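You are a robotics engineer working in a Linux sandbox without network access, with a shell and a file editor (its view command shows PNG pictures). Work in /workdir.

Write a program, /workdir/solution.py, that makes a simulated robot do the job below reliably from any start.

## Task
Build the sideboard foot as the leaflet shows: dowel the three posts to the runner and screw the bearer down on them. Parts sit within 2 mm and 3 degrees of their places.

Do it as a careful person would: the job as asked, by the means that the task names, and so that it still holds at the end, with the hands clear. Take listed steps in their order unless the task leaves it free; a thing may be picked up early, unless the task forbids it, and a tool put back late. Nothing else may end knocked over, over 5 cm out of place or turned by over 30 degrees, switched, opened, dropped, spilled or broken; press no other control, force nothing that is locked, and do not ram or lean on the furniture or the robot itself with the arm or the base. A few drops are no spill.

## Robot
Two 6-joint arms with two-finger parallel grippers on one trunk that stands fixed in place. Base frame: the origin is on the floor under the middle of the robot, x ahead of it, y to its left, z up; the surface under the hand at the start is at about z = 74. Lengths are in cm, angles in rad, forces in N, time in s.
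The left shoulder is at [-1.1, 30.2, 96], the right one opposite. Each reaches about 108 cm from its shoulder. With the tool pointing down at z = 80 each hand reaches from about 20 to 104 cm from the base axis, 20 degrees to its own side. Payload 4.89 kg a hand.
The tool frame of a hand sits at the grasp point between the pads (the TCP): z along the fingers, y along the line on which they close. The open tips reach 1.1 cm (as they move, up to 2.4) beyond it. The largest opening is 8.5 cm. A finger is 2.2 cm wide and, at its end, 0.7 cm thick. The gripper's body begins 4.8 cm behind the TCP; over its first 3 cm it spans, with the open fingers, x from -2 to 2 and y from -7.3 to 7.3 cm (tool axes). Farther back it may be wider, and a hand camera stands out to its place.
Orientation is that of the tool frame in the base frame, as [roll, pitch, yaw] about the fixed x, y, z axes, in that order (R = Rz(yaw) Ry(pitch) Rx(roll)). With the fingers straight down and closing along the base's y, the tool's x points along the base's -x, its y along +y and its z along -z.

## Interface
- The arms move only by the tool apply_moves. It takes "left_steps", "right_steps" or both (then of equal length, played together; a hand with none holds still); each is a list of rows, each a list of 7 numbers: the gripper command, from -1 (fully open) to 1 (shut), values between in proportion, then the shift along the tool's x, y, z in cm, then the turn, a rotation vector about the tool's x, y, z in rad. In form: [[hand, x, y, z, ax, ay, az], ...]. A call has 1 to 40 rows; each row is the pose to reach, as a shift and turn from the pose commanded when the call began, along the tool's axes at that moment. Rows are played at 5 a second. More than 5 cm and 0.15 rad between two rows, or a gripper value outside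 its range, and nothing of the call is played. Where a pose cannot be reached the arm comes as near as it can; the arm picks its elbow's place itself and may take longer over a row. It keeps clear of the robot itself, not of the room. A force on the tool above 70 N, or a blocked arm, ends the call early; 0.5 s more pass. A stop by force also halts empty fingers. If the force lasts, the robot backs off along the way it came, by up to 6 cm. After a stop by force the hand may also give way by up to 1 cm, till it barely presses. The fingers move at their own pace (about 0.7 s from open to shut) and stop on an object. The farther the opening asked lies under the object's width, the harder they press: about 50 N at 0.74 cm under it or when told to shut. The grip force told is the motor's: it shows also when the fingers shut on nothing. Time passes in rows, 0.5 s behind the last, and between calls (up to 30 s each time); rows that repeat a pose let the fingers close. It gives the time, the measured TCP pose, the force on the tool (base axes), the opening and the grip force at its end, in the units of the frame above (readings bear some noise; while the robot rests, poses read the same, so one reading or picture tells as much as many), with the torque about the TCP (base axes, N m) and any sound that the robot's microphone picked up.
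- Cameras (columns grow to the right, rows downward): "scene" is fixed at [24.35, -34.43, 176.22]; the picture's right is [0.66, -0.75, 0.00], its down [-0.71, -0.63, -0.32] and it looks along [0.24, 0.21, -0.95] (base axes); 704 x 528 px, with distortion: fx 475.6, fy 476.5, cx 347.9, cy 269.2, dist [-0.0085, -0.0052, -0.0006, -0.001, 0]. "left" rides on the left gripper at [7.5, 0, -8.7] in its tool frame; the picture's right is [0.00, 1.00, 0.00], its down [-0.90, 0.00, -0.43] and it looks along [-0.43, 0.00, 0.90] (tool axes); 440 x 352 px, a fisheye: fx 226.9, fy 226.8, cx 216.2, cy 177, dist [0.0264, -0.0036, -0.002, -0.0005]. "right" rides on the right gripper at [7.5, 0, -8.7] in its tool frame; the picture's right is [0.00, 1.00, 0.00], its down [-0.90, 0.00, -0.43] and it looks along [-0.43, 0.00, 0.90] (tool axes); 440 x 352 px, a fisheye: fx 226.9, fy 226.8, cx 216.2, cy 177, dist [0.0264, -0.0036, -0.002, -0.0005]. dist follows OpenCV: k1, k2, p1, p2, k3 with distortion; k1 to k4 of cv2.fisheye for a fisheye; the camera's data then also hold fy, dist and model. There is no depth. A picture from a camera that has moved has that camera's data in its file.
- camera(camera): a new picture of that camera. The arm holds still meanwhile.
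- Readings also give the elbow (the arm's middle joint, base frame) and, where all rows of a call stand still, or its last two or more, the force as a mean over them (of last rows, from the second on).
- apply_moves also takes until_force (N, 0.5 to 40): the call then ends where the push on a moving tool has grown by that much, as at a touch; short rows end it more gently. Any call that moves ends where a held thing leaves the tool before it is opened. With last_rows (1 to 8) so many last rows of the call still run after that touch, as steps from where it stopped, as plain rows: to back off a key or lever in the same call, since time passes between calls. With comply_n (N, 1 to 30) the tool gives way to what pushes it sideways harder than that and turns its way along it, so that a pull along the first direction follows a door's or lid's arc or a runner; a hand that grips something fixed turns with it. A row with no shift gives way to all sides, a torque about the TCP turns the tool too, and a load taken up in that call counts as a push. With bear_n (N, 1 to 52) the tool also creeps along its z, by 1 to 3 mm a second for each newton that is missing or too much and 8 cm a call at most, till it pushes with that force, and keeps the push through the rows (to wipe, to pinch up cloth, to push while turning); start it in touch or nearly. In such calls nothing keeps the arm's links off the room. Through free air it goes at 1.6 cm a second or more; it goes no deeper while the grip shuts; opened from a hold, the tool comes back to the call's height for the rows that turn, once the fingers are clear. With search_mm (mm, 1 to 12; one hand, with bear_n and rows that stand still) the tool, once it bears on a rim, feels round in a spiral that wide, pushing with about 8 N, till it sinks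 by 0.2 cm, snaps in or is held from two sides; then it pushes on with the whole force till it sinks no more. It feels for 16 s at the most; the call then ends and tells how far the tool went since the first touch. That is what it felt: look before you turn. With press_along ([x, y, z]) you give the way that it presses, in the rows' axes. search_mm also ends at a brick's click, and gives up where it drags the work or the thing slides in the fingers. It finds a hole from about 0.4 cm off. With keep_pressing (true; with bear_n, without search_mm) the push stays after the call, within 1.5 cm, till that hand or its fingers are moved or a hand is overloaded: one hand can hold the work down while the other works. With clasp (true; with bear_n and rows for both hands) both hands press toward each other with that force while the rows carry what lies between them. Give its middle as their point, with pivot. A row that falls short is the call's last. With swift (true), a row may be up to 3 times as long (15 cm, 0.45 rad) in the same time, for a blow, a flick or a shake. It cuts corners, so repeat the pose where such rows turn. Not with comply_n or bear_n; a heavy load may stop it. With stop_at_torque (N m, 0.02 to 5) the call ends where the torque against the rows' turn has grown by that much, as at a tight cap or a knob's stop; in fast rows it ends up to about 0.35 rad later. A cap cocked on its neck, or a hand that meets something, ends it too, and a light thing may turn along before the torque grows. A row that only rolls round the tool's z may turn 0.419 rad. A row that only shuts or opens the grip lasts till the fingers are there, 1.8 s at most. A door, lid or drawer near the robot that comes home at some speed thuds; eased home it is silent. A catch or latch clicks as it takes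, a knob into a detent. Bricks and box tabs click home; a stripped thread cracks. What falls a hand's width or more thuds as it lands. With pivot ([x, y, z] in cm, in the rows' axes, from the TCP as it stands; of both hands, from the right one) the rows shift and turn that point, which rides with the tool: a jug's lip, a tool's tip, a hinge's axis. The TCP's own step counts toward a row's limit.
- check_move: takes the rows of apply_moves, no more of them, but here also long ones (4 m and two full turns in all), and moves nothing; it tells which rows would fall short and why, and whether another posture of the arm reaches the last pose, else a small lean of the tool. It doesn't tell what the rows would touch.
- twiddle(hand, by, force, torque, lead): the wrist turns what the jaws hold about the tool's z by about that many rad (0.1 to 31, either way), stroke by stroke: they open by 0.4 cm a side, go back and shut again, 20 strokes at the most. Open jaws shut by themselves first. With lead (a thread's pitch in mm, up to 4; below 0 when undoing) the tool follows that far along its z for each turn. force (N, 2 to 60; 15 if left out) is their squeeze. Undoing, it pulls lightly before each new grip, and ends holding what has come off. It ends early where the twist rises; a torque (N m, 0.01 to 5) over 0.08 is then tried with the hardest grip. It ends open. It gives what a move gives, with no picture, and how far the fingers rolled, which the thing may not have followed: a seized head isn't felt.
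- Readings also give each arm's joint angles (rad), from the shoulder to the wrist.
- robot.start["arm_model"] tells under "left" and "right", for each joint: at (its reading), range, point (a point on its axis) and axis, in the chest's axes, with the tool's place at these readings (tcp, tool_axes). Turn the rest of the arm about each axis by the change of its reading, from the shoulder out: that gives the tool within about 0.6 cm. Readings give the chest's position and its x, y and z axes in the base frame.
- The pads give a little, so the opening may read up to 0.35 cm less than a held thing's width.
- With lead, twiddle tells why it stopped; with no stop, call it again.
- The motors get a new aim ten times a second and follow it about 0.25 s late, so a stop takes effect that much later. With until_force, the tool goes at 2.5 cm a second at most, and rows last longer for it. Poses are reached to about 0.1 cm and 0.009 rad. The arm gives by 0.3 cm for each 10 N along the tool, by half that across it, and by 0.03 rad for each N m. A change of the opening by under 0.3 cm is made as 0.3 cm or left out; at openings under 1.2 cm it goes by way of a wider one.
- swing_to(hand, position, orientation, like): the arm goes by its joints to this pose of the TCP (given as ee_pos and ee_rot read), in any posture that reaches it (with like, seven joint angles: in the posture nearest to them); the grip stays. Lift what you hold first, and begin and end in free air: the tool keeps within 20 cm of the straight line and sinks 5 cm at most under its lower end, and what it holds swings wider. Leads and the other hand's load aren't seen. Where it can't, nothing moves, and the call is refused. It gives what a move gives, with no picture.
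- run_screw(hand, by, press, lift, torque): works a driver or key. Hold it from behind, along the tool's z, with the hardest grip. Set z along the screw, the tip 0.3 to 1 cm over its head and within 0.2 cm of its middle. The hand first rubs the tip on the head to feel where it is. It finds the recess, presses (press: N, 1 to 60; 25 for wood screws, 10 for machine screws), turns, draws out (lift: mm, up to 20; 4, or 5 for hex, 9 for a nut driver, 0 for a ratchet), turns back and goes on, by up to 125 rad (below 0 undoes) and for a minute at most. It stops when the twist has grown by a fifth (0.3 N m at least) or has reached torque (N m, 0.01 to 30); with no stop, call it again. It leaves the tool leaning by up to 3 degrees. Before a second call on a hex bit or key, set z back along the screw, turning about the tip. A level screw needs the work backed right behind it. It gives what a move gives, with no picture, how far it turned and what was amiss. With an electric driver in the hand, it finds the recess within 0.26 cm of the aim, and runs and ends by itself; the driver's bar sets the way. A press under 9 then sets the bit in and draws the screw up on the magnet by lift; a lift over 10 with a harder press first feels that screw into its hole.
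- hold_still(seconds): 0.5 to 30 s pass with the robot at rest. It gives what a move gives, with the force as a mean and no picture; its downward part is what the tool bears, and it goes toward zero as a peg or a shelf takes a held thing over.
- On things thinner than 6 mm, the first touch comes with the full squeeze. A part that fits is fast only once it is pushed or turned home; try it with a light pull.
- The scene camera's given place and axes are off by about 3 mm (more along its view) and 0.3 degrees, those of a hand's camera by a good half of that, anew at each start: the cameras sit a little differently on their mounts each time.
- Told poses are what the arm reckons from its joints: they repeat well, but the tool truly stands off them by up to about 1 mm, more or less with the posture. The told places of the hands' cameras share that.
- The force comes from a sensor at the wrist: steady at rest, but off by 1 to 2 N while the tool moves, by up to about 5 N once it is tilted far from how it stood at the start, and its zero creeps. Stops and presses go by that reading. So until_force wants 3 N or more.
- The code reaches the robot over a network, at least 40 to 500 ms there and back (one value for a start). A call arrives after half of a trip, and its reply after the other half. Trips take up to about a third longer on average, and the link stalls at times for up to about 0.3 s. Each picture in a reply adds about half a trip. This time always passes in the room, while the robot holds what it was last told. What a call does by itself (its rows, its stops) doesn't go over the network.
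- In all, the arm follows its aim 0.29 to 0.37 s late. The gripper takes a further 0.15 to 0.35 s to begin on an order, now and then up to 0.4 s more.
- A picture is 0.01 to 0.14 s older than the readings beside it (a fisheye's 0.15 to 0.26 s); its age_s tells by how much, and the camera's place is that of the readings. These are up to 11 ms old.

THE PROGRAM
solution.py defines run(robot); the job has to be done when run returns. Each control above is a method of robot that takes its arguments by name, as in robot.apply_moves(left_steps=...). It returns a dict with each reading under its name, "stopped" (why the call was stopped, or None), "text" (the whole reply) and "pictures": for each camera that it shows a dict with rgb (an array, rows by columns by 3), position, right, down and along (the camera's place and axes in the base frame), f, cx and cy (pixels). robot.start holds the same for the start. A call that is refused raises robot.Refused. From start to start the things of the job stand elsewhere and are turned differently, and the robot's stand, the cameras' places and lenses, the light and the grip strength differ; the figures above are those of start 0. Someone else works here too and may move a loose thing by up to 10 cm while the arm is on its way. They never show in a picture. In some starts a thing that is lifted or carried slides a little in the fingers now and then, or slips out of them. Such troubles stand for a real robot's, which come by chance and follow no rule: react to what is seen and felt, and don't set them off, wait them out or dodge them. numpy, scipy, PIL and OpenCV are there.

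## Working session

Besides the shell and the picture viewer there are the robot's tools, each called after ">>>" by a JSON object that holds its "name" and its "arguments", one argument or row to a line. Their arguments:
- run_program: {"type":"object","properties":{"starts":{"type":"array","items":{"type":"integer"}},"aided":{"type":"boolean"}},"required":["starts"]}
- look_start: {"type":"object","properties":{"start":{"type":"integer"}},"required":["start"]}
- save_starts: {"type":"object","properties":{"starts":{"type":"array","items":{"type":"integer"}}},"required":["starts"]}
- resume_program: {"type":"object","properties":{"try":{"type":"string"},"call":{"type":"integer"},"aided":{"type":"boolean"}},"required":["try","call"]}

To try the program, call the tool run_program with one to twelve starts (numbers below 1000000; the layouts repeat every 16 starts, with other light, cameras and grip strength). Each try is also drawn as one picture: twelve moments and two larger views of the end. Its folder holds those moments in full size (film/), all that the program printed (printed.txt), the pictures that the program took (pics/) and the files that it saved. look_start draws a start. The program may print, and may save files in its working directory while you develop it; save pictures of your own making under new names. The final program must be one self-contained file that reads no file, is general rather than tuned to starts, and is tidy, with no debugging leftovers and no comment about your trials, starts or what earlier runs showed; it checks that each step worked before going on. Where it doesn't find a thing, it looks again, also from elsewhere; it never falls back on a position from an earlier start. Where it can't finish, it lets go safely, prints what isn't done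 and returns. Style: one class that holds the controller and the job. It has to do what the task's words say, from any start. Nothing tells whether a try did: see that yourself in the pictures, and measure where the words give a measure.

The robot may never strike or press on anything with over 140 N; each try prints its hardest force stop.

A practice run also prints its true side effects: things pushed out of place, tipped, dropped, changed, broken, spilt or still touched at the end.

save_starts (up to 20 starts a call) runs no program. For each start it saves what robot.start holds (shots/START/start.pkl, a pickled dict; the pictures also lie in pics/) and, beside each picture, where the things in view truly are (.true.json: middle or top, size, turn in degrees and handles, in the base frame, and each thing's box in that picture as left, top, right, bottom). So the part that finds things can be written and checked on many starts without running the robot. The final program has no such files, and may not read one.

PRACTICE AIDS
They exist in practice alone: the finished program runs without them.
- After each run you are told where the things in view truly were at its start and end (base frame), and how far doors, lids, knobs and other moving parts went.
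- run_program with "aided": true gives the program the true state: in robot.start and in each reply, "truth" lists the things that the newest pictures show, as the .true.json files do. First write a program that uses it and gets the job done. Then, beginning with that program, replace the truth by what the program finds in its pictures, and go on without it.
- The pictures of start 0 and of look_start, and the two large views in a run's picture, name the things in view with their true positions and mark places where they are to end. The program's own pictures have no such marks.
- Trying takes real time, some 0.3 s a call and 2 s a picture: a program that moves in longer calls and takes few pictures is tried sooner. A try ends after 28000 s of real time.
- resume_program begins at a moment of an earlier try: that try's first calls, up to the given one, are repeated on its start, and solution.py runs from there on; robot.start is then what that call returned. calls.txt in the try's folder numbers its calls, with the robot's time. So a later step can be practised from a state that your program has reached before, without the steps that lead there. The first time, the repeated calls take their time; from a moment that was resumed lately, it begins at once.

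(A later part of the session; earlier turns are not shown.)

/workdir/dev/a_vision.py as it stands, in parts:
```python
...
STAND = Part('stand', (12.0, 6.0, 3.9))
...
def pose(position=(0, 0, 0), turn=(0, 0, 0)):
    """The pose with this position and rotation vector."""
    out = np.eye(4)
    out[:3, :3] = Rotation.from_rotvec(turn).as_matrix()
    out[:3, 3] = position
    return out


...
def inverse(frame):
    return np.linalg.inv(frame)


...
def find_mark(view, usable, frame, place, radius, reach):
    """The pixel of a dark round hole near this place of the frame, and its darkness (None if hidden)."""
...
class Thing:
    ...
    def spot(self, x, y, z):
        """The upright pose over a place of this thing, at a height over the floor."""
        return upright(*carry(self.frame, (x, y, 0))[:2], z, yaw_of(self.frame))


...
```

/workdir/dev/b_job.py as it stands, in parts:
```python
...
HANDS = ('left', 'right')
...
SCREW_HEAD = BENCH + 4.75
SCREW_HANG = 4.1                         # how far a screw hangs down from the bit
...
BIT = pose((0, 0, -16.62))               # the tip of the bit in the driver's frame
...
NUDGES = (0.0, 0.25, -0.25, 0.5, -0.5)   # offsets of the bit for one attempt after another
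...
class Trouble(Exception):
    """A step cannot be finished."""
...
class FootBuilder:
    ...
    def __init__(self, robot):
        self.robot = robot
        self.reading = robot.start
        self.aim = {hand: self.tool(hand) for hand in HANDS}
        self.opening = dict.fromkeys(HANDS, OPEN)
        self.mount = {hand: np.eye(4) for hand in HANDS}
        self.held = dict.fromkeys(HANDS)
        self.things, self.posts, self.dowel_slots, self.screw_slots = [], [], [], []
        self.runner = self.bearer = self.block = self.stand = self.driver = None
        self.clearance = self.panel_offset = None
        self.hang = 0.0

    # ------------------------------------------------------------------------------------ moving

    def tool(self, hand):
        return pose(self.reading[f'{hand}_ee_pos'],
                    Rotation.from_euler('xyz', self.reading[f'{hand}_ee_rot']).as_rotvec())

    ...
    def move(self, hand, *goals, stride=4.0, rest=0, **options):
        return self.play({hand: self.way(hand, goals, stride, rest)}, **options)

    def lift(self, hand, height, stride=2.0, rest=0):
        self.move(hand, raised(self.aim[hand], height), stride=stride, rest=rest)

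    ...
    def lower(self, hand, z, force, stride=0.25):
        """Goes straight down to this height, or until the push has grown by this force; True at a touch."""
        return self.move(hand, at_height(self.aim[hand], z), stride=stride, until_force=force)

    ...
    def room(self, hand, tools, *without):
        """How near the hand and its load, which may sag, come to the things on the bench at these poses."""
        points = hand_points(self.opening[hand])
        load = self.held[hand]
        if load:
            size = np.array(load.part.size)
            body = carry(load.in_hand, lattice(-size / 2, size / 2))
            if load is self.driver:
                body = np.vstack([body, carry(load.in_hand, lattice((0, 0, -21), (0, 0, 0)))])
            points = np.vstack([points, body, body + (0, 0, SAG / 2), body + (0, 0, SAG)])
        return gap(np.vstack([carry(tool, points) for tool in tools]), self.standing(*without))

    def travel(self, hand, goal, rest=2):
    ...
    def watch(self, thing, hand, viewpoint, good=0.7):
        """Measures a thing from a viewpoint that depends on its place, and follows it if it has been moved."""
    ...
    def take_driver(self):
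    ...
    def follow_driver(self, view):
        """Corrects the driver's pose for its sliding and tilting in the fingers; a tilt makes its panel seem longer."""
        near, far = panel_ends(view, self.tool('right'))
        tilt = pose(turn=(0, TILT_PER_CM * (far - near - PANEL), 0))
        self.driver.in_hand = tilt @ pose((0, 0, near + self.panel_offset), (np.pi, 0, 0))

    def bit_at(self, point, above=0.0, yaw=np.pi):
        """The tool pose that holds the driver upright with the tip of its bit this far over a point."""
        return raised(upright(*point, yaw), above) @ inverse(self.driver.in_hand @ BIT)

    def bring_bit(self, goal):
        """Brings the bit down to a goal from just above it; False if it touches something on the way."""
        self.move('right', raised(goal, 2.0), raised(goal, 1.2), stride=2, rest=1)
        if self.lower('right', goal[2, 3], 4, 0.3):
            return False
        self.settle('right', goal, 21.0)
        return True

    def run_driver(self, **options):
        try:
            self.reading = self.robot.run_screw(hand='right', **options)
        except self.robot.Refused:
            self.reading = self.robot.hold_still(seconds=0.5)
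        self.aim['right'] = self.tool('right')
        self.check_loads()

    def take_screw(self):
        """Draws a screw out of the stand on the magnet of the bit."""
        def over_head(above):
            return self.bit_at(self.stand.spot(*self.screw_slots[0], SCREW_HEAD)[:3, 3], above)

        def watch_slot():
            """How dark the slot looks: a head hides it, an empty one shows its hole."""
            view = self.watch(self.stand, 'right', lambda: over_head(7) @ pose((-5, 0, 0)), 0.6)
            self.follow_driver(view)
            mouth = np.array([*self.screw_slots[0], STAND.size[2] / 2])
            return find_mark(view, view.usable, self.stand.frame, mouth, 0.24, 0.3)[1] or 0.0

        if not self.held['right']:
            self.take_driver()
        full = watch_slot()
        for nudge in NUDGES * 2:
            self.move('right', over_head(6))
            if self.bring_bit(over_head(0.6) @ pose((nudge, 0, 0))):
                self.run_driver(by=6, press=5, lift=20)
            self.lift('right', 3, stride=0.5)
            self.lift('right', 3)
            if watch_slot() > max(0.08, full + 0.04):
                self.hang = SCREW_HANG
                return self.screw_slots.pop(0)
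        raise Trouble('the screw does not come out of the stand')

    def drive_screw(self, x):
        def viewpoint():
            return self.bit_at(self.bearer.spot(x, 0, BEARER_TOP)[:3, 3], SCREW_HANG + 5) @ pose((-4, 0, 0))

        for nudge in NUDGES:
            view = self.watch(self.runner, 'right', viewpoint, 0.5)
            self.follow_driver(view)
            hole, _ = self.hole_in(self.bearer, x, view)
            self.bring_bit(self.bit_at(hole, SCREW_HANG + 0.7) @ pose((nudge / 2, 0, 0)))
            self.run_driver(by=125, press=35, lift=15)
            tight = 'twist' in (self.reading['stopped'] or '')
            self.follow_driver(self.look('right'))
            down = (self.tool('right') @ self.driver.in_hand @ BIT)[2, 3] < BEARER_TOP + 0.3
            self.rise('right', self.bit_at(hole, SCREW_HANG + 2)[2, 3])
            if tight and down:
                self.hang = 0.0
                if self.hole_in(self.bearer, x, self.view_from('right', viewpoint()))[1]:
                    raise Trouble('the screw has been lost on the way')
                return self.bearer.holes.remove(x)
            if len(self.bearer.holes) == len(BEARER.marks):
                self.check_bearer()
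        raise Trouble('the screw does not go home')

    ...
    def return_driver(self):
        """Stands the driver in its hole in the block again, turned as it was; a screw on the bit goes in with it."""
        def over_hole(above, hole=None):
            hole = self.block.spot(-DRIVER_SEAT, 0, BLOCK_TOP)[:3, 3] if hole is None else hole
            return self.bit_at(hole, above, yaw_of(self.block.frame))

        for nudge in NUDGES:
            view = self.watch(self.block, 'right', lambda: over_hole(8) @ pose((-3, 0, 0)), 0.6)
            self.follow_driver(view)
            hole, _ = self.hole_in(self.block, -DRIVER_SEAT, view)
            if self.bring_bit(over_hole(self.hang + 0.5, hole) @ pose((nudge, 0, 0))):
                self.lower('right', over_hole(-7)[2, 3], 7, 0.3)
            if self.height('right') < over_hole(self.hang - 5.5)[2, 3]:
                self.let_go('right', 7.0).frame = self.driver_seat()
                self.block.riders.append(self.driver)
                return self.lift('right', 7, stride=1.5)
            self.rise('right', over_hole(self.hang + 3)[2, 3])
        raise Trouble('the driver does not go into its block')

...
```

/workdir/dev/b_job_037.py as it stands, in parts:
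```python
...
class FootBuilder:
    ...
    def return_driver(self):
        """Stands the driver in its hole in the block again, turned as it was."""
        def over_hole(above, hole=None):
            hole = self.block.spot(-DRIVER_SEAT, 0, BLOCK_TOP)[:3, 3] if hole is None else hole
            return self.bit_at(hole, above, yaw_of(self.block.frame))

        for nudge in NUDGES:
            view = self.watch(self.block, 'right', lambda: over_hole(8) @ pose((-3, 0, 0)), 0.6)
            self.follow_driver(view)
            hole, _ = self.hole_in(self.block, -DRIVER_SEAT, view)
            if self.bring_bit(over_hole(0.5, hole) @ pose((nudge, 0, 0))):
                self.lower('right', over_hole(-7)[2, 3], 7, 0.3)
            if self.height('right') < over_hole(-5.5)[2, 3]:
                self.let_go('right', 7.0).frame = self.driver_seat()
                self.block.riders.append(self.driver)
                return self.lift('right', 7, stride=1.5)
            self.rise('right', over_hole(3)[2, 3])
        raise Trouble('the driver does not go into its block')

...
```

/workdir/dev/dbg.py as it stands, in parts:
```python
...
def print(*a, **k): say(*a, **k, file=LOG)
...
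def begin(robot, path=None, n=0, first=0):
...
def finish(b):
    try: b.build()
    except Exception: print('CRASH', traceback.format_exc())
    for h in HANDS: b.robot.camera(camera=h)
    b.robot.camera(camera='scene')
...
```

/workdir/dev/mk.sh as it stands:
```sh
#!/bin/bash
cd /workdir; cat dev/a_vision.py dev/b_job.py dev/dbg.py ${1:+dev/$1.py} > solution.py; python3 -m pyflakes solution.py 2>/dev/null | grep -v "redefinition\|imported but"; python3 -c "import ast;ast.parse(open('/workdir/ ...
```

```bash
cd /workdir; grep -vE "^\s+\| " runs/044_start165/log.txt | cut -c1-170 | head -120; cat runs/044_start165/printed.txt; cat dev/show.py
```

```text
STATE 13 call 338
STEP 13 put the driver back
#339 t1133 r travel<watch<return_driver [ 54.88 -33.97 109.64] F [-0.3  0.3 -1.9] w 4.19 g 49 
#340 pic r watch<return_driver<persist<persist TIP true [ 1.02 -0.13 19.22] model [ 0.41  0.   19.01]
   fit tool block q0.98 n[39 24] m0 d [ 0.01 -0.03  0.  ] [ 0.   0.  -0.1] err [] fit_thing<best<watch<return_dr
   fit tool block q0.98 n[39 24] m0 d [ 0.02 -0.04  0.  ] [ 0.  0. -0.] err [] fit_thing<best<watch<return_dr
#341 t1136 r bring_bit<return_driver<persist<persist [ 53.69 -36.64 105.8 ] F [-0.5  0.  -2.4] w 4.19 g 49 
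#342 t1138 r lower<bring_bit<return_driver<persist [ 53.68 -36.65 104.58] F [-0.7  0.1 -2.3] w 4.19 g 49 
#343 t1142 r lower<return_driver<persist<persist [ 53.75 -36.63  99.72] F [-0.6  1.3 -2.9] w 4.19 g 49 TOUCH
#344 t1144 r rise<return_driver<persist<persist [ 53.6  -36.73 107.12] F [ 0.   0.6 -3.1] w 4.19 g 49 
#345 t1146 r travel<watch<return_driver [ 54.92 -33.92 109.58] F [-0.6  0.1 -2.7] w 4.19 g 49 
#346 pic r watch<return_driver<persist<persist TIP true [ 1.04  0.02 19.3 ] model [ 0.87  0.   18.92]
   fit tool block q1.00 n[37 25] m0 d [0.08 0.   0.  ] [0.  0.  0.2] err [] fit_thing<best<watch<return_dr
   fit tool block q1.00 n[37 25] m0 d [0.08 0.01 0.  ] [0.  0.  0.2] err [] fit_thing<best<watch<return_dr
#347 t1148 r bring_bit<return_driver<persist<persist [ 53.58 -37.02 105.73] F [ 0.  -0.6 -2. ] w 4.19 g 49 
#348 t1150 r lower<bring_bit<return_driver<persist [ 53.61 -37.   104.56] F [-0.5  0.  -1.9] w 4.19 g 49 
#349 t1155 r lower<return_driver<persist<persist [ 53.62 -36.9   99.68] F [-0.4  1.4 -2.6] w 4.19 g 49 TOUCH
#350 t1156 r rise<return_driver<persist<persist [ 53.58 -37.02 107.06] F [-0.2  0.4 -2.6] w 4.19 g 50 
#351 t1158 r travel<watch<return_driver [ 54.88 -34.16 109.61] F [-0.1  0.  -2.5] w 4.19 g 50 
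#352 pic r watch<return_driver<persist<persist TIP true [ 1.04 -0.01 19.63] model [ 0.91  0.   18.96]
   fit tool block q1.00 n[38 24] m0 d [0.01 0.01 0.  ] [0. 0. 0.] err [] fit_thing<best<watch<return_dr
   fit tool block q1.00 n[38 25] m0 d [0.01 0.02 0.  ] [0. 0. 0.] err [] fit_thing<best<watch<return_dr
#353 t1161 r bring_bit<return_driver<persist<persist [ 53.69 -36.65 106.12] F [-0.3  0.  -1.9] w 4.19 g 49 
#354 t1162 r lower<bring_bit<return_driver<persist [ 53.66 -36.73 104.87] F [ 0.3 -0.1 -2.2] w 4.19 g 49 
#355 t1164 r settle<bring_bit<return_driver<persist [ 53.77 -36.45 104.89] F [-0.3 -0.1 -3.1] w 4.19 g 49 
#356 t1168 r lower<return_driver<persist<persist [ 53.81 -36.49  99.91] F [ 0.2 -0.4 -2.2] w 4.19 g 49 TOUCH
#357 t1170 r rise<return_driver<persist<persist [ 53.81 -36.59 107.41] F [-1.   0.1 -3.8] w 4.19 g 49 
#358 t1172 r travel<watch<return_driver [ 54.84 -34.1  110.01] F [-1.1  0.4 -3. ] w 4.19 g 49 
#359 pic r watch<return_driver<persist<persist TIP true [ 1.    0.05 19.63] model [ 0.9  0.  19.3]
   fit tool block q1.00 n[39 24] m0 d [-0.  0.  0.] [0. 0. 0.] err [] fit_thing<best<watch<return_dr
   fit tool block q1.00 n[37 25] m0 d [0.03 0.01 0.  ] [0.  0.  0.1] err [] fit_thing<best<watch<return_dr
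#360 t1175 r bring_bit<return_driver<persist<persist [ 53.46 -37.32 106.14] F [ 0.1  0.7 -2.2] w 4.19 g 49 
#361 t1176 r lower<bring_bit<return_driver<persist [ 53.45 -37.34 104.92] F [-1.   0.6 -2.2] w 4.19 g 49 
#362 t1178 r settle<bring_bit<return_driver<persist [ 53.33 -37.28 104.92] F [-0.7  0.1 -2.8] w 4.19 g 49 
#363 t1182 r lower<return_driver<persist<persist [ 53.35 -37.21 100.73] F [-0.5  0.3 -0.8] w 4.19 g 49 TOUCH
#364 t1184 r rise<return_driver<persist<persist [ 53.34 -37.23 107.45] F [ 0.1  0.1 -2.5] w 4.19 g 49 
#365 t1186 r travel<watch<return_driver [ 54.86 -33.97 110.03] F [-0.5 -0.2 -2.6] w 4.19 g 49 
#366 pic r watch<return_driver<persist<persist TIP true [ 1.05 -0.06 19.65] model [ 0.91  0.   19.34]
   fit tool block q1.00 n[38 25] m0 d [-0.05 -0.03  0.  ] [0.  0.  0.1] err [] fit_thing<best<watch<return_dr
   fit tool block q1.00 n[39 25] m0 d [-0.05 -0.03  0.  ] [0. 0. 0.] err [] fit_thing<best<watch<return_dr
#367 t1188 r bring_bit<return_driver<persist<persist [ 53.84 -36.18 106.15] F [-0.3  0.5 -2.1] w 4.19 g 49 
#368 t1190 r lower<bring_bit<return_driver<persist [ 53.88 -36.18 104.98] F [-0.6  0.8 -1.9] w 4.19 g 48 
#369 t1191 r settle<bring_bit<return_driver<persist [ 53.8  -36.22 104.98] F [-0.2  0.6 -2.6] w 4.19 g 49 
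#370 t1196 r lower<return_driver<persist<persist [ 53.85 -36.42  99.81] F [-0.1 -0.3 -2.4] w 4.19 g 50 TOUCH
#371 t1198 r rise<return_driver<persist<persist [ 53.87 -36.51 107.44] F [-0.9  1.  -2.6] w 4.19 g 49 
Stopped: the driver does not go into its block. Not done: put the driver back.
#372 t1201 r travel<watch<return_driver<put_back [ 54.82 -34.   109.99] F [-1.1  0.3 -3.2] w 4.19 g 50 
#373 pic r watch<return_driver<put_back<clear_hands TIP true [ 1.03 -0.01 19.56] model [ 0.93  0.   19.32]
   fit tool block q1.00 n[39 25] m0 d [ 0.04 -0.    0.  ] [ 0.   0.  -0.1] err [] fit_thing<best<watch<return_dr
   fit tool block q1.00 n[39 25] m0 d [ 0.05 -0.    0.  ] [ 0.   0.  -0.1] err [] fit_thing<best<watch<return_dr
#374 t1204 r bring_bit<return_driver<put_back<clear_hands [ 53.65 -36.85 106.23] F [-0.4  0.3 -2.6] w 4.19 g 49 
#375 t1206 r lower<bring_bit<return_driver<put_back<clear [ 53.63 -36.76 105.  ] F [-1.2 -0.2 -1.6] w 4.19 g 49 
#376 t1207 r settle<bring_bit<return_driver<put_back<clea [ 53.63 -36.76 105.  ] F [-1.  -0.5 -2.3] w 4.19 g 49 
#377 t1208 r settle<bring_bit<return_driver<put_back<clea [ 53.6  -36.89 104.99] F [-1.4  0.2 -2.3] w 4.19 g 49 
#378 t1213 r lower<return_driver<put_back<clear_hands [ 53.6  -36.79  99.72] F [ 0.   0.6 -2.3] w 4.19 g 49 TOUCH
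#379 t1215 r rise<return_driver<put_back<clear_hands [ 53.76 -36.71 107.44] F [ 0.3 -0.2 -2.6] w 4.19 g 49 
#380 t1217 r travel<watch<return_driver<put_back [ 54.79 -33.97 110.09] F [-0.6  0.  -2.6] w 4.19 g 50 
#381 pic r watch<return_driver<put_back<clear_hands TIP true [ 0.95 -0.   19.61] model [ 0.92  0.   19.36]
   fit tool block q1.00 n[37 25] m0 d [-0.01  0.02  0.  ] [ 0.  0. -0.] err [] fit_thing<best<watch<return_dr
   fit tool block q1.00 n[37 25] m0 d [-0.01  0.02  0.  ] [0. 0. 0.] err [] fit_thing<best<watch<return_dr
#382 t1219 r bring_bit<return_driver<put_back<clear_hands [ 53.54 -36.74 106.15] F [-0.6  0.3 -2.3] w 4.19 g 49 
#383 t1221 r lower<bring_bit<return_driver<put_back<clear [ 53.55 -36.73 104.96] F [-1.2  0.2 -2. ] w 4.19 g 49 
#384 t1222 r settle<bring_bit<return_driver<put_back<clea [ 53.54 -36.73 104.96] F [-1.1  0.2 -2.1] w 4.19 g 49 
#385 t1224 r settle<bring_bit<return_driver<put_back<clea [ 53.69 -36.78 104.94] F [-0.3  0.  -2.3] w 4.19 g 49 
#386 t1229 r lower<return_driver<put_back<clear_hands [ 53.67 -36.79  99.47] F [-0.4  0.6 -2.5] w 4.19 g 48 TOUCH
#387 t1230 r rise<return_driver<put_back<clear_hands [ 53.68 -36.74 107.43] F [-0.7  0.2 -2.9] w 4.19 g 49 
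#388 t1232 r travel<watch<return_driver<put_back [ 55.05 -34.08 109.99] F [-0.4  0.  -2.7] w 4.19 g 49 
#389 pic r watch<return_driver<put_back<clear_hands TIP true [ 0.98  0.03 19.57] model [ 0.91  0.   19.32]
   fit tool block q1.00 n[39 24] m0 d [ 0.03 -0.01  0.  ] [0.  0.  0.1] err [] fit_thing<best<watch<return_dr
   fit tool block q1.00 n[38 24] m0 d [ 0.03 -0.01  0.  ] [0. 0. 0.] err [] fit_thing<best<watch<return_dr
#390 t1235 r bring_bit<return_driver<put_back<clear_hands [ 53.63 -36.45 106.19] F [ 0.1  0.2 -2.5] w 4.19 g 49 
#391 t1237 r lower<bring_bit<return_driver<put_back<clear [ 53.67 -36.48 104.9 ] F [-0.1  0.  -2.8] w 4.19 g 49 
#392 t1242 r lower<return_driver<put_back<clear_hands [ 53.68 -36.52  99.64] F [-0.2 -0.8 -3.4] w 4.19 g 49 TOUCH
#393 t1243 r rise<return_driver<put_back<clear_hands [ 53.69 -36.46 107.42] F [-1.1  0.4 -3.3] w 4.19 g 49 
#394 t1245 r travel<watch<return_driver<put_back [ 54.95 -34.07 110.01] F [-0.4  0.  -3.1] w 4.19 g 49 
#395 pic r watch<return_driver<put_back<clear_hands TIP true [ 1.08  0.1  19.63] model [ 0.91  0.   19.34]
   fit tool block q1.00 n[39 25] m0 d [-0.   -0.01  0.  ] [0. 0. 0.] err [] fit_thing<best<watch<return_dr
   fit tool block q1.00 n[39 25] m0 d [-0.   -0.01  0.  ] [ 0.  0. -0.] err [] fit_thing<best<watch<return_dr
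#396 t1248 r bring_bit<return_driver<put_back<clear_hands [ 53.5  -37.01 106.14] F [-0.8 -0.1 -1.4] w 4.19 g 49 
#397 t1249 r lower<bring_bit<return_driver<put_back<clear [ 53.51 -36.99 104.89] F [-0.4  0.8 -1.4] w 4.19 g 49 
#398 t1251 r settle<bring_bit<return_driver<put_back<clea [ 53.48 -36.91 104.93] F [-0.2  0.2 -2.4] w 4.19 g 49 
#399 t1255 r lower<return_driver<put_back<clear_hands [ 53.42 -36.9  100.67] F [ 0.   0.2 -2.7] w 4.19 g 49 TOUCH
#400 t1257 r rise<return_driver<put_back<clear_hands [ 53.43 -36.91 107.5 ] F [-0.5  0.4 -3. ] w 4.19 g 49 
#401 t1258 r travel<watch<return_driver<put_back [ 54.87 -34.16 109.98] F [-1.1  0.3 -2.7] w 4.19 g 49 
#402 pic r watch<return_driver<put_back<clear_hands TIP true [ 1.13  0.06 19.59] model [ 0.93  0.   19.32]
   fit tool block q1.00 n[38 24] m0 d [-0.    0.01  0.  ] [0.  0.  0.1] err [] fit_thing<best<watch<return_dr
   fit tool block q1.00 n[38 25] m0 d [-0.    0.01  0.  ] [0. 0. 0.] err [] fit_thing<best<watch<return_dr
#403 t1261 r bring_bit<return_driver<put_back<clear_hands [ 53.82 -36.39 106.24] F [-0.4  0.3 -1.4] w 4.19 g 49 
#404 t1263 r lower<bring_bit<return_driver<put_back<clear [ 53.87 -36.4  105.07] F [-0.4  0.4 -2.2] w 4.19 g 49 
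#405 t1268 r lower<return_driver<put_back<clear_hands [ 53.84 -36.45  99.7 ] F [-1.4 -0.3 -3.1] w 4.19 g 49 TOUCH
#406 t1269 r rise<return_driver<put_back<clear_hands [ 53.85 -36.47 107.51] F [-1.3  0.5 -3. ] w 4.19 g 49 
The right hand could not be cleared properly.
#407 pic l finish 
#408 pic r finish TIP true [ 1.04  0.03 19.63] model [ 0.93  0.   19.37]
#409 pic s finish 
import sys,cv2,numpy as np,pickle,glob
run=glob.glob(f'/workdir/runs/{sys.argv[1]}*')[0]; cols=int(sys.argv[2]); sc=float(sys.argv[3]); crop=[int(c) for c in sys.argv[4].split(',')] if ',' in sys.argv[4] else None
ims=[]
for n in sys.argv[5 if crop else 4:]:
    im=pickle.load(open(f'{run}/v{int(n):03d}.pkl','rb'))['rgb'][...,::-1]
    if im.shape[0]!=352: im=cv2.resize(im,(440,352))
    if crop: im=im[crop[1]:crop[3],crop[0]:crop[2]]
    im=cv2.resize(im,None,fx=sc,fy=sc,interpolation=cv2.INTER_CUBIC); cv2.putText(im,n,(4,14),0,0.5,(0,255,255),1); ims.append(im)
while len(ims)%cols: ims.append(ims[0]*0)
cv2.imwrite('/workdir/pics/a.png',np.vstack([np.hstack(ims[i:i+cols]) for i in range(0,len(ims),cols)]))
```

```bash
cd /workdir && python3 dev/show.py 044 2 1.6 340 346 352 408
```

```text
(no output)
```

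View /workdir/pics/a.png

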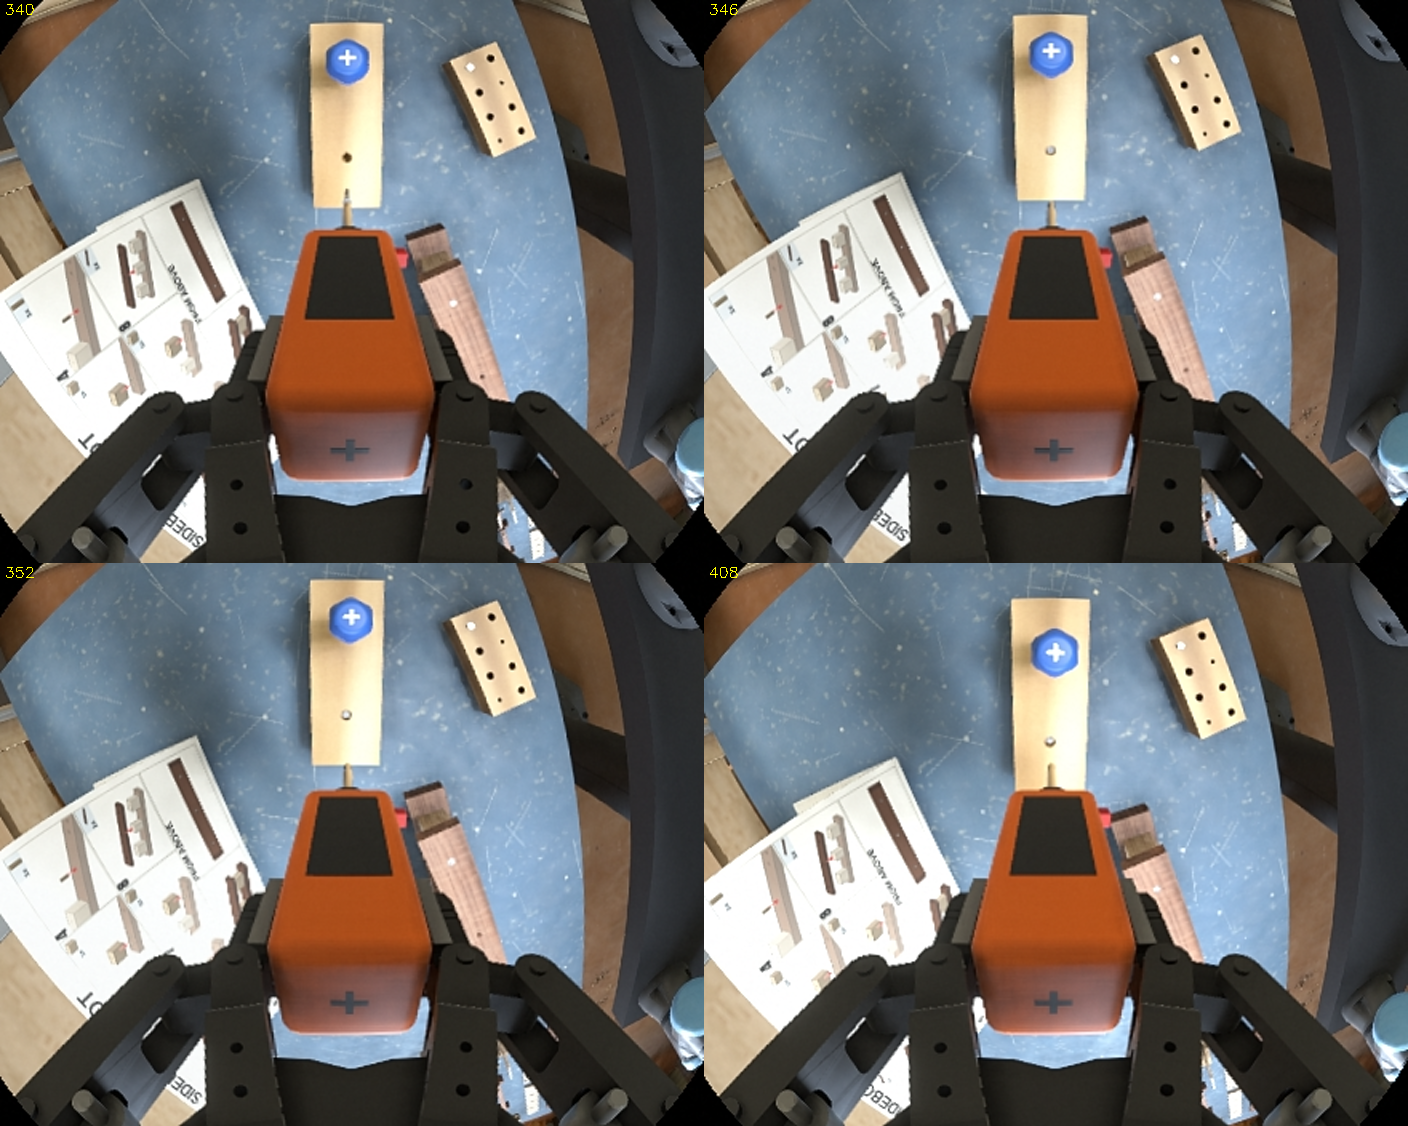

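```bash
cd /workdir && python3 - <<'EOF'
s = open('dev/b_job.py').read()
s = s.replace("        self.hang = 0.0\n\n    # ---", "        self.screw_on_bit = False\n\n    # ---")
a = s.index("    def take_screw(self):"); b = s.index("    def drive_screw(self, x):")
s = s[:a] + '''    def over_slot(self, above):
        """The tool pose with the bit this far over the place of the next screw's head in the stand."""
        return self.bit_at(self.stand.spot(*self.screw_slots[0], SCREW_HEAD)[:3, 3], above)

    def watch_slot(self):
        """How dark the next screw's slot looks: a head hides it, an empty one shows its hole."""
        view = self.watch(self.stand, 'right', lambda: self.over_slot(7) @ pose((-5, 0, 0)), 0.6)
        self.follow_driver(view)
        mouth = np.array([*self.screw_slots[0], STAND.size[2] / 2])
        return find_mark(view, view.usable, self.stand.frame, mouth, 0.24, 0.3)[1] or 0.0

    def take_screw(self):
        """Draws a screw out of the stand on the magnet of the bit."""
        if not self.held['right']:
            self.take_driver()
        full = self.watch_slot()
        for nudge in NUDGES * 2:
            self.move('right', self.over_slot(6))
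            if self.bring_bit(self.over_slot(0.6) @ pose((nudge, 0, 0))):
                self.run_driver(by=6, press=5, lift=20)
            self.lift('right', 3, stride=0.5)
            self.lift('right', 3)
            self.screw_on_bit = self.watch_slot() > max(0.08, full + 0.04)
            if self.screw_on_bit:
                return
        raise Trouble('the screw does not come out of the stand')

    def return_screw(self):
        """Lowers the screw into its slot again and wipes the bit off it."""
        self.watch_slot()
        self.bring_bit(self.over_slot(SCREW_HANG - 0.2))
        self.lower('right', self.over_slot(1.0)[2, 3], 4, 0.3)
        self.move('right', self.aim['right'] @ pose((0, 1.5, -0.4)), stride=0.25)
        self.lift('right', 6)
        self.screw_on_bit = False

''' + s[b:]
s = s.replace('''                self.hang = 0.0
                if self.hole_in''', '''                self.screw_on_bit = False
                self.screw_slots.pop(0)
                if self.hole_in''')
s = s.replace("turned as it was; a screw on the bit goes in with it.", "turned as it was.")
s = s.replace("over_hole(self.hang + 0.5, hole)", "over_hole(0.5, hole)").replace("over_hole(self.hang - 5.5)", "over_hole(-5.5)").replace("over_hole(self.hang + 3)", "over_hole(3)")
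s = s.replace('''        if load is self.driver:
            return self.return_driver()
''', '''        if load is self.driver:
            if self.screw_on_bit:
                self.return_screw()
            return self.return_driver()
''')
assert 'self.hang' not in s
open('dev/b_job.py', 'w').write(s)
EOF
cat > dev/e18.py <<'EOF'


def run(robot):
    b = begin(robot, '/workdir/runs/038_start165/state_11.pkl', 338, first=13)
    b.aim = {h: b.tool(h) for h in HANDS}
    b.screw_on_bit = True
    print('slots', b.screw_slots)
    def fail(): raise Trouble('test')
    b.steps = lambda: [('fail', fail)]
    finish(b)
EOF
bash dev/mk.sh e18; diff dev/b_job_037.py dev/b_job.py | tail -120
```

```text
<             self.travel(hand, pointing_down(PARKING[hand]), rest=0)
---
>         """Takes a hand out of the other one's way; with the driver it waits over the stand."""
>         place = (*self.stand.frame[:2, 3], 114) if self.held[hand] else PARKING[hand]
>         if np.linalg.norm(self.aim[hand][:3, 3] - place) > 1:
>             self.travel(hand, pointing_down(place), rest=0)
710,712c713,717
<     def set_bearer(self):
<         self.park('right')
<         self.watch(self.runner, 'left', partial(self.overlook, self.runner))
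---
>     def watch_bearer(self):
>         self.watch(self.bearer, 'left', partial(self.overlook, self.bearer), 0.6)
> 
>     def bearer_error(self):
>         """How far the bearer's holes lie off their places over the runner."""
713a719,721
>         return np.abs(carry(inverse(self.runner.frame) @ self.bearer.frame, holes) - holes)[:, :2].max()
> 
>     def true_bearer(self):
717,719c725,727
<             self.watch(self.bearer, 'left', partial(self.overlook, self.bearer), 0.6)
<             if np.abs(carry(inverse(self.runner.frame) @ self.bearer.frame, holes) - holes)[:, :2].max() < allowed:
<                 return self.runner.riders.append(self.bearer)
---
>             self.watch_bearer()
>             if self.bearer_error() < allowed:
>                 return
721a730,747
>     def set_bearer(self):
>         self.park('right')
>         self.watch(self.runner, 'left', partial(self.overlook, self.runner))
>         self.true_bearer()
>         self.runner.riders.append(self.bearer)
> 
>     def check_bearer(self):
>         """Lays the loose bearer anew if a screw that missed its hole has shifted it."""
>         self.park('right')
>         self.runner.riders.remove(self.bearer)
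>         self.watch_bearer()
>         views = [self.view_from('left', self.side_view(turn)) for turn in (0.5, -0.5)]
>         self.runner.put(self.fit_thing(self.runner, views, reaches=FINE).frame)
>         if self.bearer_error() > 0.17:
>             self.true_bearer()
>         self.runner.riders.append(self.bearer)
>         self.park('left')
> 
874a901,911
>     def over_slot(self, above):
>         """The tool pose with the bit this far over the place of the next screw's head in the stand."""
>         return self.bit_at(self.stand.spot(*self.screw_slots[0], SCREW_HEAD)[:3, 3], above)
> 
>     def watch_slot(self):
>         """How dark the next screw's slot looks: a head hides it, an empty one shows its hole."""
>         view = self.watch(self.stand, 'right', lambda: self.over_slot(7) @ pose((-5, 0, 0)), 0.6)
>         self.follow_driver(view)
>         mouth = np.array([*self.screw_slots[0], STAND.size[2] / 2])
>         return find_mark(view, view.usable, self.stand.frame, mouth, 0.24, 0.3)[1] or 0.0
> 
877,886d913
<         def over_head(above):
<             return self.bit_at(self.stand.spot(*self.screw_slots[0], SCREW_HEAD)[:3, 3], above)
< 
<         def watch_slot():
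<             """How dark the slot looks: a head hides it, an empty one shows its hole."""
<             view = self.watch(self.stand, 'right', lambda: over_head(7) @ pose((-5, 0, 0)), 0.6)
<             self.follow_driver(view)
<             mouth = np.array([*self.screw_slots[0], STAND.size[2] / 2])
<             return find_mark(view, view.usable, self.stand.frame, mouth, 0.24, 0.3)[1] or 0.0
< 
889,892c916,919
<         full = watch_slot()
<         for nudge in NUDGES:
<             self.move('right', over_head(6))
<             if self.bring_bit(over_head(0.6) @ pose((nudge, 0, 0))):
---
>         full = self.watch_slot()
>         for nudge in NUDGES * 2:
>             self.move('right', self.over_slot(6))
>             if self.bring_bit(self.over_slot(0.6) @ pose((nudge, 0, 0))):
896,897c923,925
<             if watch_slot() > max(0.08, full + 0.04):
<                 return self.screw_slots.pop(0)
---
>             self.screw_on_bit = self.watch_slot() > max(0.08, full + 0.04)
>             if self.screw_on_bit:
>                 return
899a928,936
>     def return_screw(self):
>         """Lowers the screw into its slot again and wipes the bit off it."""
>         self.watch_slot()
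>         self.bring_bit(self.over_slot(SCREW_HANG - 0.2))
>         self.lower('right', self.over_slot(1.0)[2, 3], 4, 0.3)
>         self.move('right', self.aim['right'] @ pose((0, 1.5, -0.4)), stride=0.25)
>         self.lift('right', 6)
>         self.screw_on_bit = False
> 
908c945
<             self.bring_bit(self.bit_at(hole, SCREW_HANG + 0.7) @ pose((nudge, 0, 0)))
---
>             self.bring_bit(self.bit_at(hole, SCREW_HANG + 0.7) @ pose((nudge / 2, 0, 0)))
914a952,953
>                 self.screw_on_bit = False
>                 self.screw_slots.pop(0)
917a957,958
>             if len(self.bearer.holes) == len(BEARER.marks):
>                 self.check_bearer()
920a962
>         """Fetches and drives a screw; a driver that has shifted far in the fingers is put back, to be taken anew."""
942c984
<         self.travel('right', pointing_down([*self.stand.frame[:2, 3], 114]), rest=0)
---
>         self.park('right')
1026c1068
<         elif thing is self.bearer:
---
>         elif thing is self.bearer and not self.held['right']:
1034a1077,1078
>             if self.screw_on_bit:
>                 self.return_screw()
```

>>> {"name": "resume_program", "arguments": {
  "try": "037_start165",
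  "call": 338,
  "aided": true
}}

```text
start 165: the program ran to its end; ended at 1189 s after 31 calls; force stops 0; side effects: none; picture: runs/045_start165/film.png
truly, at the start (base frame, cm): foot runner middle [49.8, -6.0, 75.3], turned -94.0 degrees; wide post middle [42.8, 24.5, 77.0], turned 179.0 degrees; narrow post middle [56.9, 23.7, 77.0], turned -178.0 degrees; wide post middle [67.6, 11.7, 77.0], turned 158.0 degrees; foot bearer middle [37.3, -2.6, 74.9], turned -79.0 degrees; wooden dowel middle [33.8, -32.1, 77.8], turned -85.0 degrees; wooden dowel middle [34.1, -35.1, 77.8], turned -85.0 degrees; wood screw middle [34.4, -38.1, 76.6], turned -85.0 degrees; wooden dowel middle [34.6, -41.1, 77.8], turned -85.0 degrees; wood screw middle [36.9, -31.9, 76.6], turned -85.0 degrees; wooden dowel middle [37.1, -34.9, 77.8], turned -85.0 degrees; wooden dowel middle [37.3, -37.8, 77.8], turned -85.0 degrees; wood screw middle [37.6, -40.8, 76.6], turned -85.0 degrees; cross screwdriver middle [50.3, -44.4, 84.1], turned -114.0 degrees; electric cross screwdriver middle [53.7, -36.7, 89.9], turned -114.0 degrees; way bar (green end pushed in: it drives in; red: o middle [53.3, -36.5, 84.8], slid to 0.5 (shut -0.5, open 0.5)
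truly, at the end (base frame, cm): foot runner middle [49.9, -5.9, 75.3], turned -93.0 degrees; wide post middle [49.2, -18.3, 79.6], turned -99.0 degrees; narrow post middle [49.9, -5.9, 79.6], turned -178.0 degrees; wide post middle [50.5, 6.6, 79.6], turned -117.0 degrees; foot bearer middle [48.5, -5.9, 83.5], turned -87.0 degrees; wood screw middle [57.6, -34.2, 81.2], turned 122.0 degrees; wood screw middle [49.2, -18.3, 82.2], turned -90.0 degrees; wood screw middle [37.2, -39.7, 76.6], turned -90.0 degrees; cross screwdriver middle [50.3, -44.3, 84.1], turned -114.0 degrees; electric cross screwdriver middle [53.7, -36.4, 89.9], turned -114.0 degrees; striped model door middle [48.7, 42.5, 79.5], turned -90.0 degrees; striped model door middle [52.2, 42.5, 79.5], turned -90.0 degrees; wide back panel middle [55.7, 42.5, 79.5], turned -90.0 degrees; narrow back panel middle [59.2, 42.5, 79.5], turned -90.0 degrees; way bar (green end pushed in: it drives in; red: o middle [53.3, -36.3, 84.8], slid to 0.5 (shut -0.5, open 0.5); narrow back panel middle [62.7, 42.5, 79.5], turned -90.0 degrees
truly, parts that move: way bar (green end pushed in: it drives in; red: o slides from -5 (shut) to 5 (open) mm: 5 at the start, 5 to 5 on the way, 5 at the end; electric cross screwdriver shaft turns from 0 (shut) to 360 (open) degrees: -19402.3 at the start, -20270.9 to -19402.3 on the way, -20270.9 at the end
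```

```bash
cd /workdir; grep -vE "^\s+\| " runs/045_start165/log.txt | cut -c1-170 | head -70; cat runs/045_start165/printed.txt; python3 dev/show.py 045 2 1.6 $(grep -oE "^#[0-9]+ pic r" runs/045_start165/log.txt | grep -oE "[0-9]+" | head -4)
```

```text
slots [(1.5, -1.5), (4.5, 1.5)]
Stopped: test. Not done: fail.
#339 t1134 r travel<watch<watch_slot<return_screw [ 39.28 -38.06 106.4 ] F [-0.3 -0.3 -1.8] w 4.19 g 49 
#340 pic r watch<watch_slot<return_screw<put_back<clear_hands TIP true [ 0.9  -0.07 19.33] model [ 0.41  0.   19.01]
   fit stand q1.00 n[84 40] m0 d [-0.02  0.14  0.  ] [ 0.   0.  -0.1] err [] fit_thing<best<watch<watch_slo
   fit stand q1.00 n[84 40] m0 d [-0.02  0.14  0.  ] [ 0.   0.  -0.1] err [] fit_thing<best<watch<watch_slo
#341 t1136 r bring_bit<return_screw<put_back<clear_hands [ 34.42 -37.85 102.9 ] F [-0.6  1.  -2. ] w 4.19 g 49 
#342 t1138 r lower<bring_bit<return_screw<put_back<clear_ [ 34.43 -37.87 101.6 ] F [-0.4  0.  -2.5] w 4.19 g 49 
#343 t1141 r lower<return_screw<put_back<clear_hands [ 34.37 -37.96  98.67] F [-0.3  0.3 -1.2] w 4.19 g 49 
#344 t1143 r return_screw<put_back<clear_hands<finish [ 34.29 -36.45  99.12] F [-0.3 -0.9 -3.9] w 4.19 g 49 
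#345 t1145 r return_screw<put_back<clear_hands [ 34.3  -36.44 105.11] F [-0.1 -0.5 -3.4] w 4.19 g 49 
#346 t1148 r travel<watch<return_driver<put_back [ 54.83 -34.07 109.65] F [-0.9  0.8 -2.6] w 4.19 g 48 
#347 pic r watch<return_driver<put_back<clear_hands TIP true [ 1.04 -0.03 19.27] model [ 0.88  0.   18.96]
   fit tool block q0.98 n[38 25] m0 d [ 0.03 -0.04  0.  ] [0.  0.  0.1] err [] fit_thing<best<watch<return_dr
   fit tool block q0.98 n[38 25] m0 d [ 0.03 -0.04  0.  ] [0.  0.  0.1] err [] fit_thing<best<watch<return_dr
#348 t1151 r bring_bit<return_driver<put_back<clear_hands [ 53.59 -36.85 104.04] F [-10.5  -2.1  58.3] w 4.19 g 49 
#349 t1152 r lower<bring_bit<return_driver<put_back<clear [ 53.87 -36.65 103.81] F [-0.1 -0.4 -3.3] w 4.19 g 50 TOUCH
#350 t1153 r rise<return_driver<put_back<clear_hands [ 53.87 -36.63 103.13] F [-0.1  0.  -2.4] w 4.19 g 50 
#351 t1155 r travel<watch<return_driver<put_back [ 55.01 -34.05 109.79] F [-0.9  0.5 -2.8] w 4.19 g 50 
#352 pic r watch<return_driver<put_back<clear_hands TIP true [-0.13 -0.05 18.97] model [ 0.91  0.   19.01]
   fit tool block q1.00 n[43 24] m0 d [-0.01  0.02  0.  ] [0. 0. 0.] err [] fit_thing<best<watch<return_dr
   fit tool block q1.00 n[41 24] m0 d [-0.01  0.02  0.  ] [0. 0. 0.] err [] fit_thing<best<watch<return_dr
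#353 t1158 r bring_bit<return_driver<put_back<clear_hands [ 53.49 -37.04 101.52] F [-0.9  0.3 -2.1] w 4.19 g 49 
#354 t1160 r lower<bring_bit<return_driver<put_back<clear [ 53.5  -37.05 100.39] F [ 0.3  0.3 -2.3] w 4.19 g 50 
#355 t1162 r lower<return_driver<put_back<clear_hands [ 53.51 -37.01  98.92] F [ 0.5  0.7 -2.2] w 4.19 g 50 TOUCH
#356 t1164 r rise<return_driver<put_back<clear_hands [ 53.49 -36.78 102.86] F [-0.3  0.  -3.4] w 4.19 g 50 
#357 t1167 r travel<watch<return_driver<put_back [ 54.84 -34.16 109.39] F [-0.4  0.  -2.5] w 4.19 g 50 
#358 pic r watch<return_driver<put_back<clear_hands TIP true [-0.18  0.02 18.94] model [-0.02  0.   18.85]
   fit tool block q1.00 n[38 25] m0 d [0.08 0.02 0.  ] [0.  0.  0.1] err [] fit_thing<best<watch<return_dr
   fit tool block q1.00 n[38 25] m0 d [0.08 0.01 0.  ] [0.  0.  0.1] err [] fit_thing<best<watch<return_dr
#359 t1170 r bring_bit<return_driver<put_back<clear_hands [ 53.82 -36.62 101.51] F [ 0.2  0.2 -2.4] w 4.19 g 50 
#360 t1172 r lower<bring_bit<return_driver<put_back<clear [ 53.81 -36.64 100.25] F [-0.8  0.8 -1.7] w 4.19 g 49 
#361 t1173 r settle<bring_bit<return_driver<put_back<clea [ 53.75 -36.53 100.25] F [-0.7  0.7 -1.9] w 4.19 g 49 
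#362 t1178 r lower<return_driver<put_back<clear_hands [ 53.76 -36.54  93.76] F [-1.6 -3.4 -0.9] w 4.19 g 50 
#363 t1180 r lower<return_driver<put_back<clear_hands [ 53.82 -36.65  93.58] F [-0.9 -0.7 -1.8] w 4.19 g 49 TOUCH
#364 t1182 r jaws<let_go<return_driver<put_back<clear_han [ 53.75 -36.54  93.57] F [-0.4  0.7  1.2] w 7.04 g 0 
#365 t1184 r return_driver<put_back<clear_hands [ 53.71 -36.51 100.56] F [ 0.2  0.5 -0.2] w 7.04 g 0 
#366 t1188 r travel<park<clear_hands<finish [ 51.9  -52.02 110.  ] F [0.2 0.6 0.6] w 7.04 g 0 
#367 pic l finish 
#368 pic r finish 
#369 pic s finish 
```

View /workdir/pics/a.png

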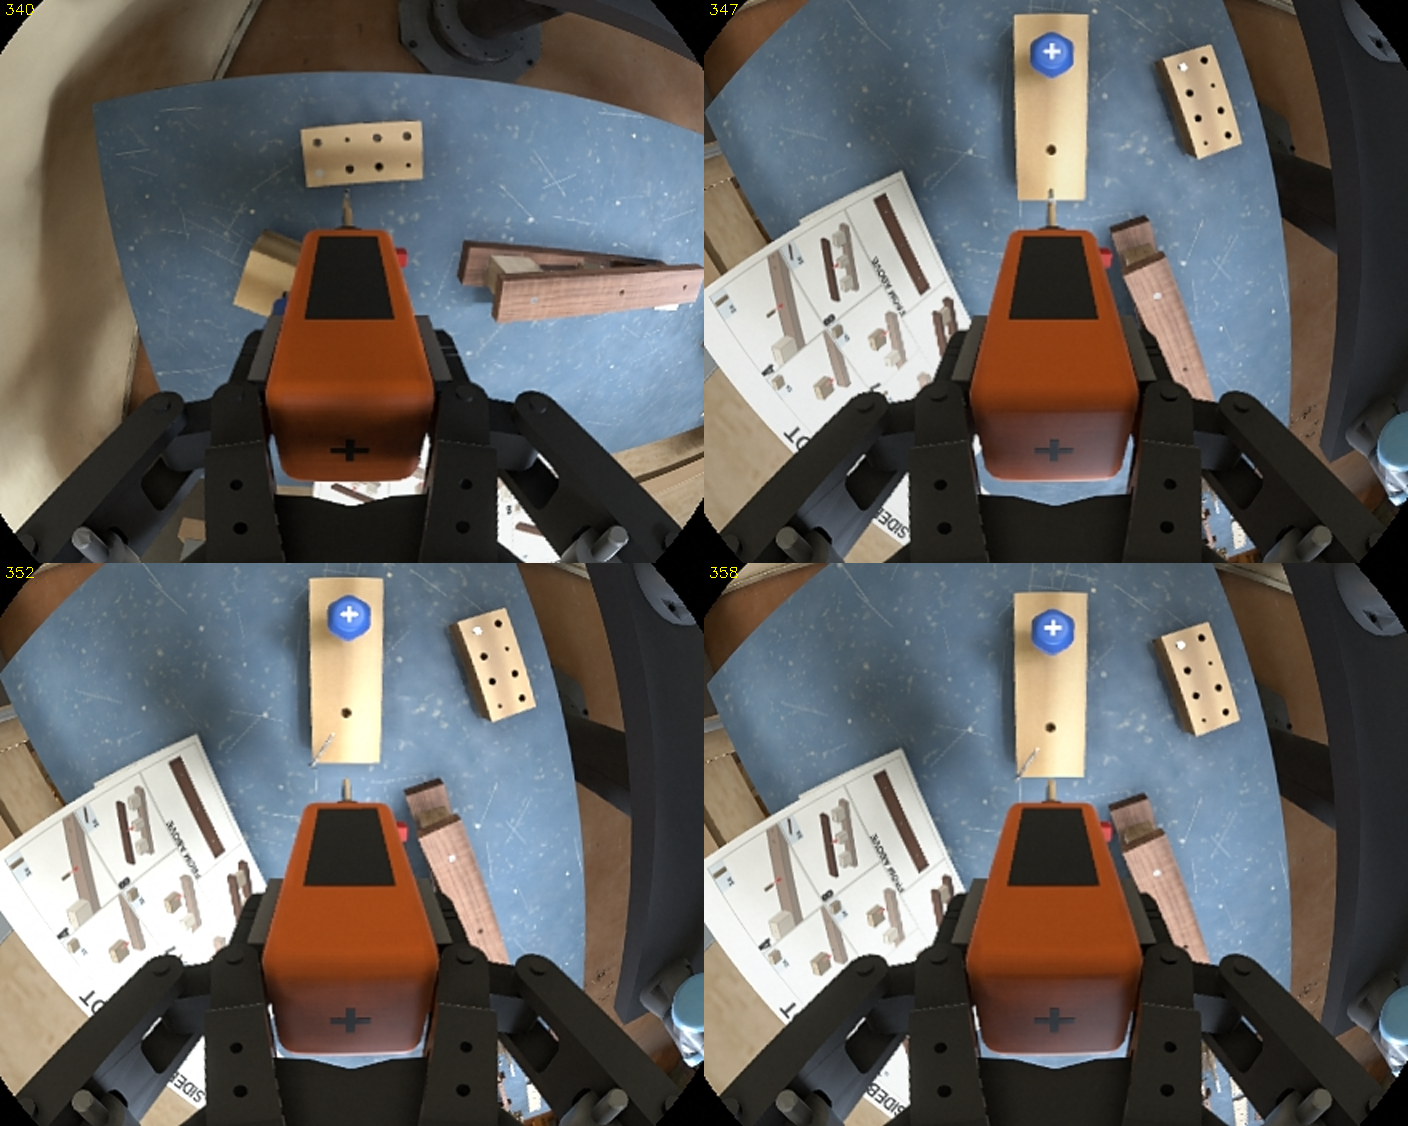

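```bash
cd /workdir && python3 - <<'EOF'
s = open('dev/b_job.py').read()
a = s.index("    def return_screw(self):"); b = s.index("    def drive_screw(self, x):")
s = s[:a] + '''    def return_screw(self):
        """Lowers the screw into its slot again and levers the bit off it."""
        empty = self.watch_slot()
        for lean in (0.35, -0.5):
            self.bring_bit(self.over_slot(SCREW_HANG - 0.2))
            self.lower('right', self.over_slot(0.5)[2, 3], 4, 0.3)
            tip = self.driver.in_hand @ BIT
            leaning = [self.aim['right'] @ tip @ pose(turn=(angle, 0, 0)) @ inverse(tip)
                       for angle in np.linspace(0, lean, 9)]
            self.move('right', *leaning, leaning[-1] @ pose((0, 0, -2)), stride=1)
            self.lift('right', 6)
            self.screw_on_bit = self.watch_slot() > empty / 2
            if not self.screw_on_bit:
                return

''' + s[b:]
open('dev/b_job.py', 'w').write(s)
EOF
bash dev/mk.sh e18
```

```text
(no output)
```

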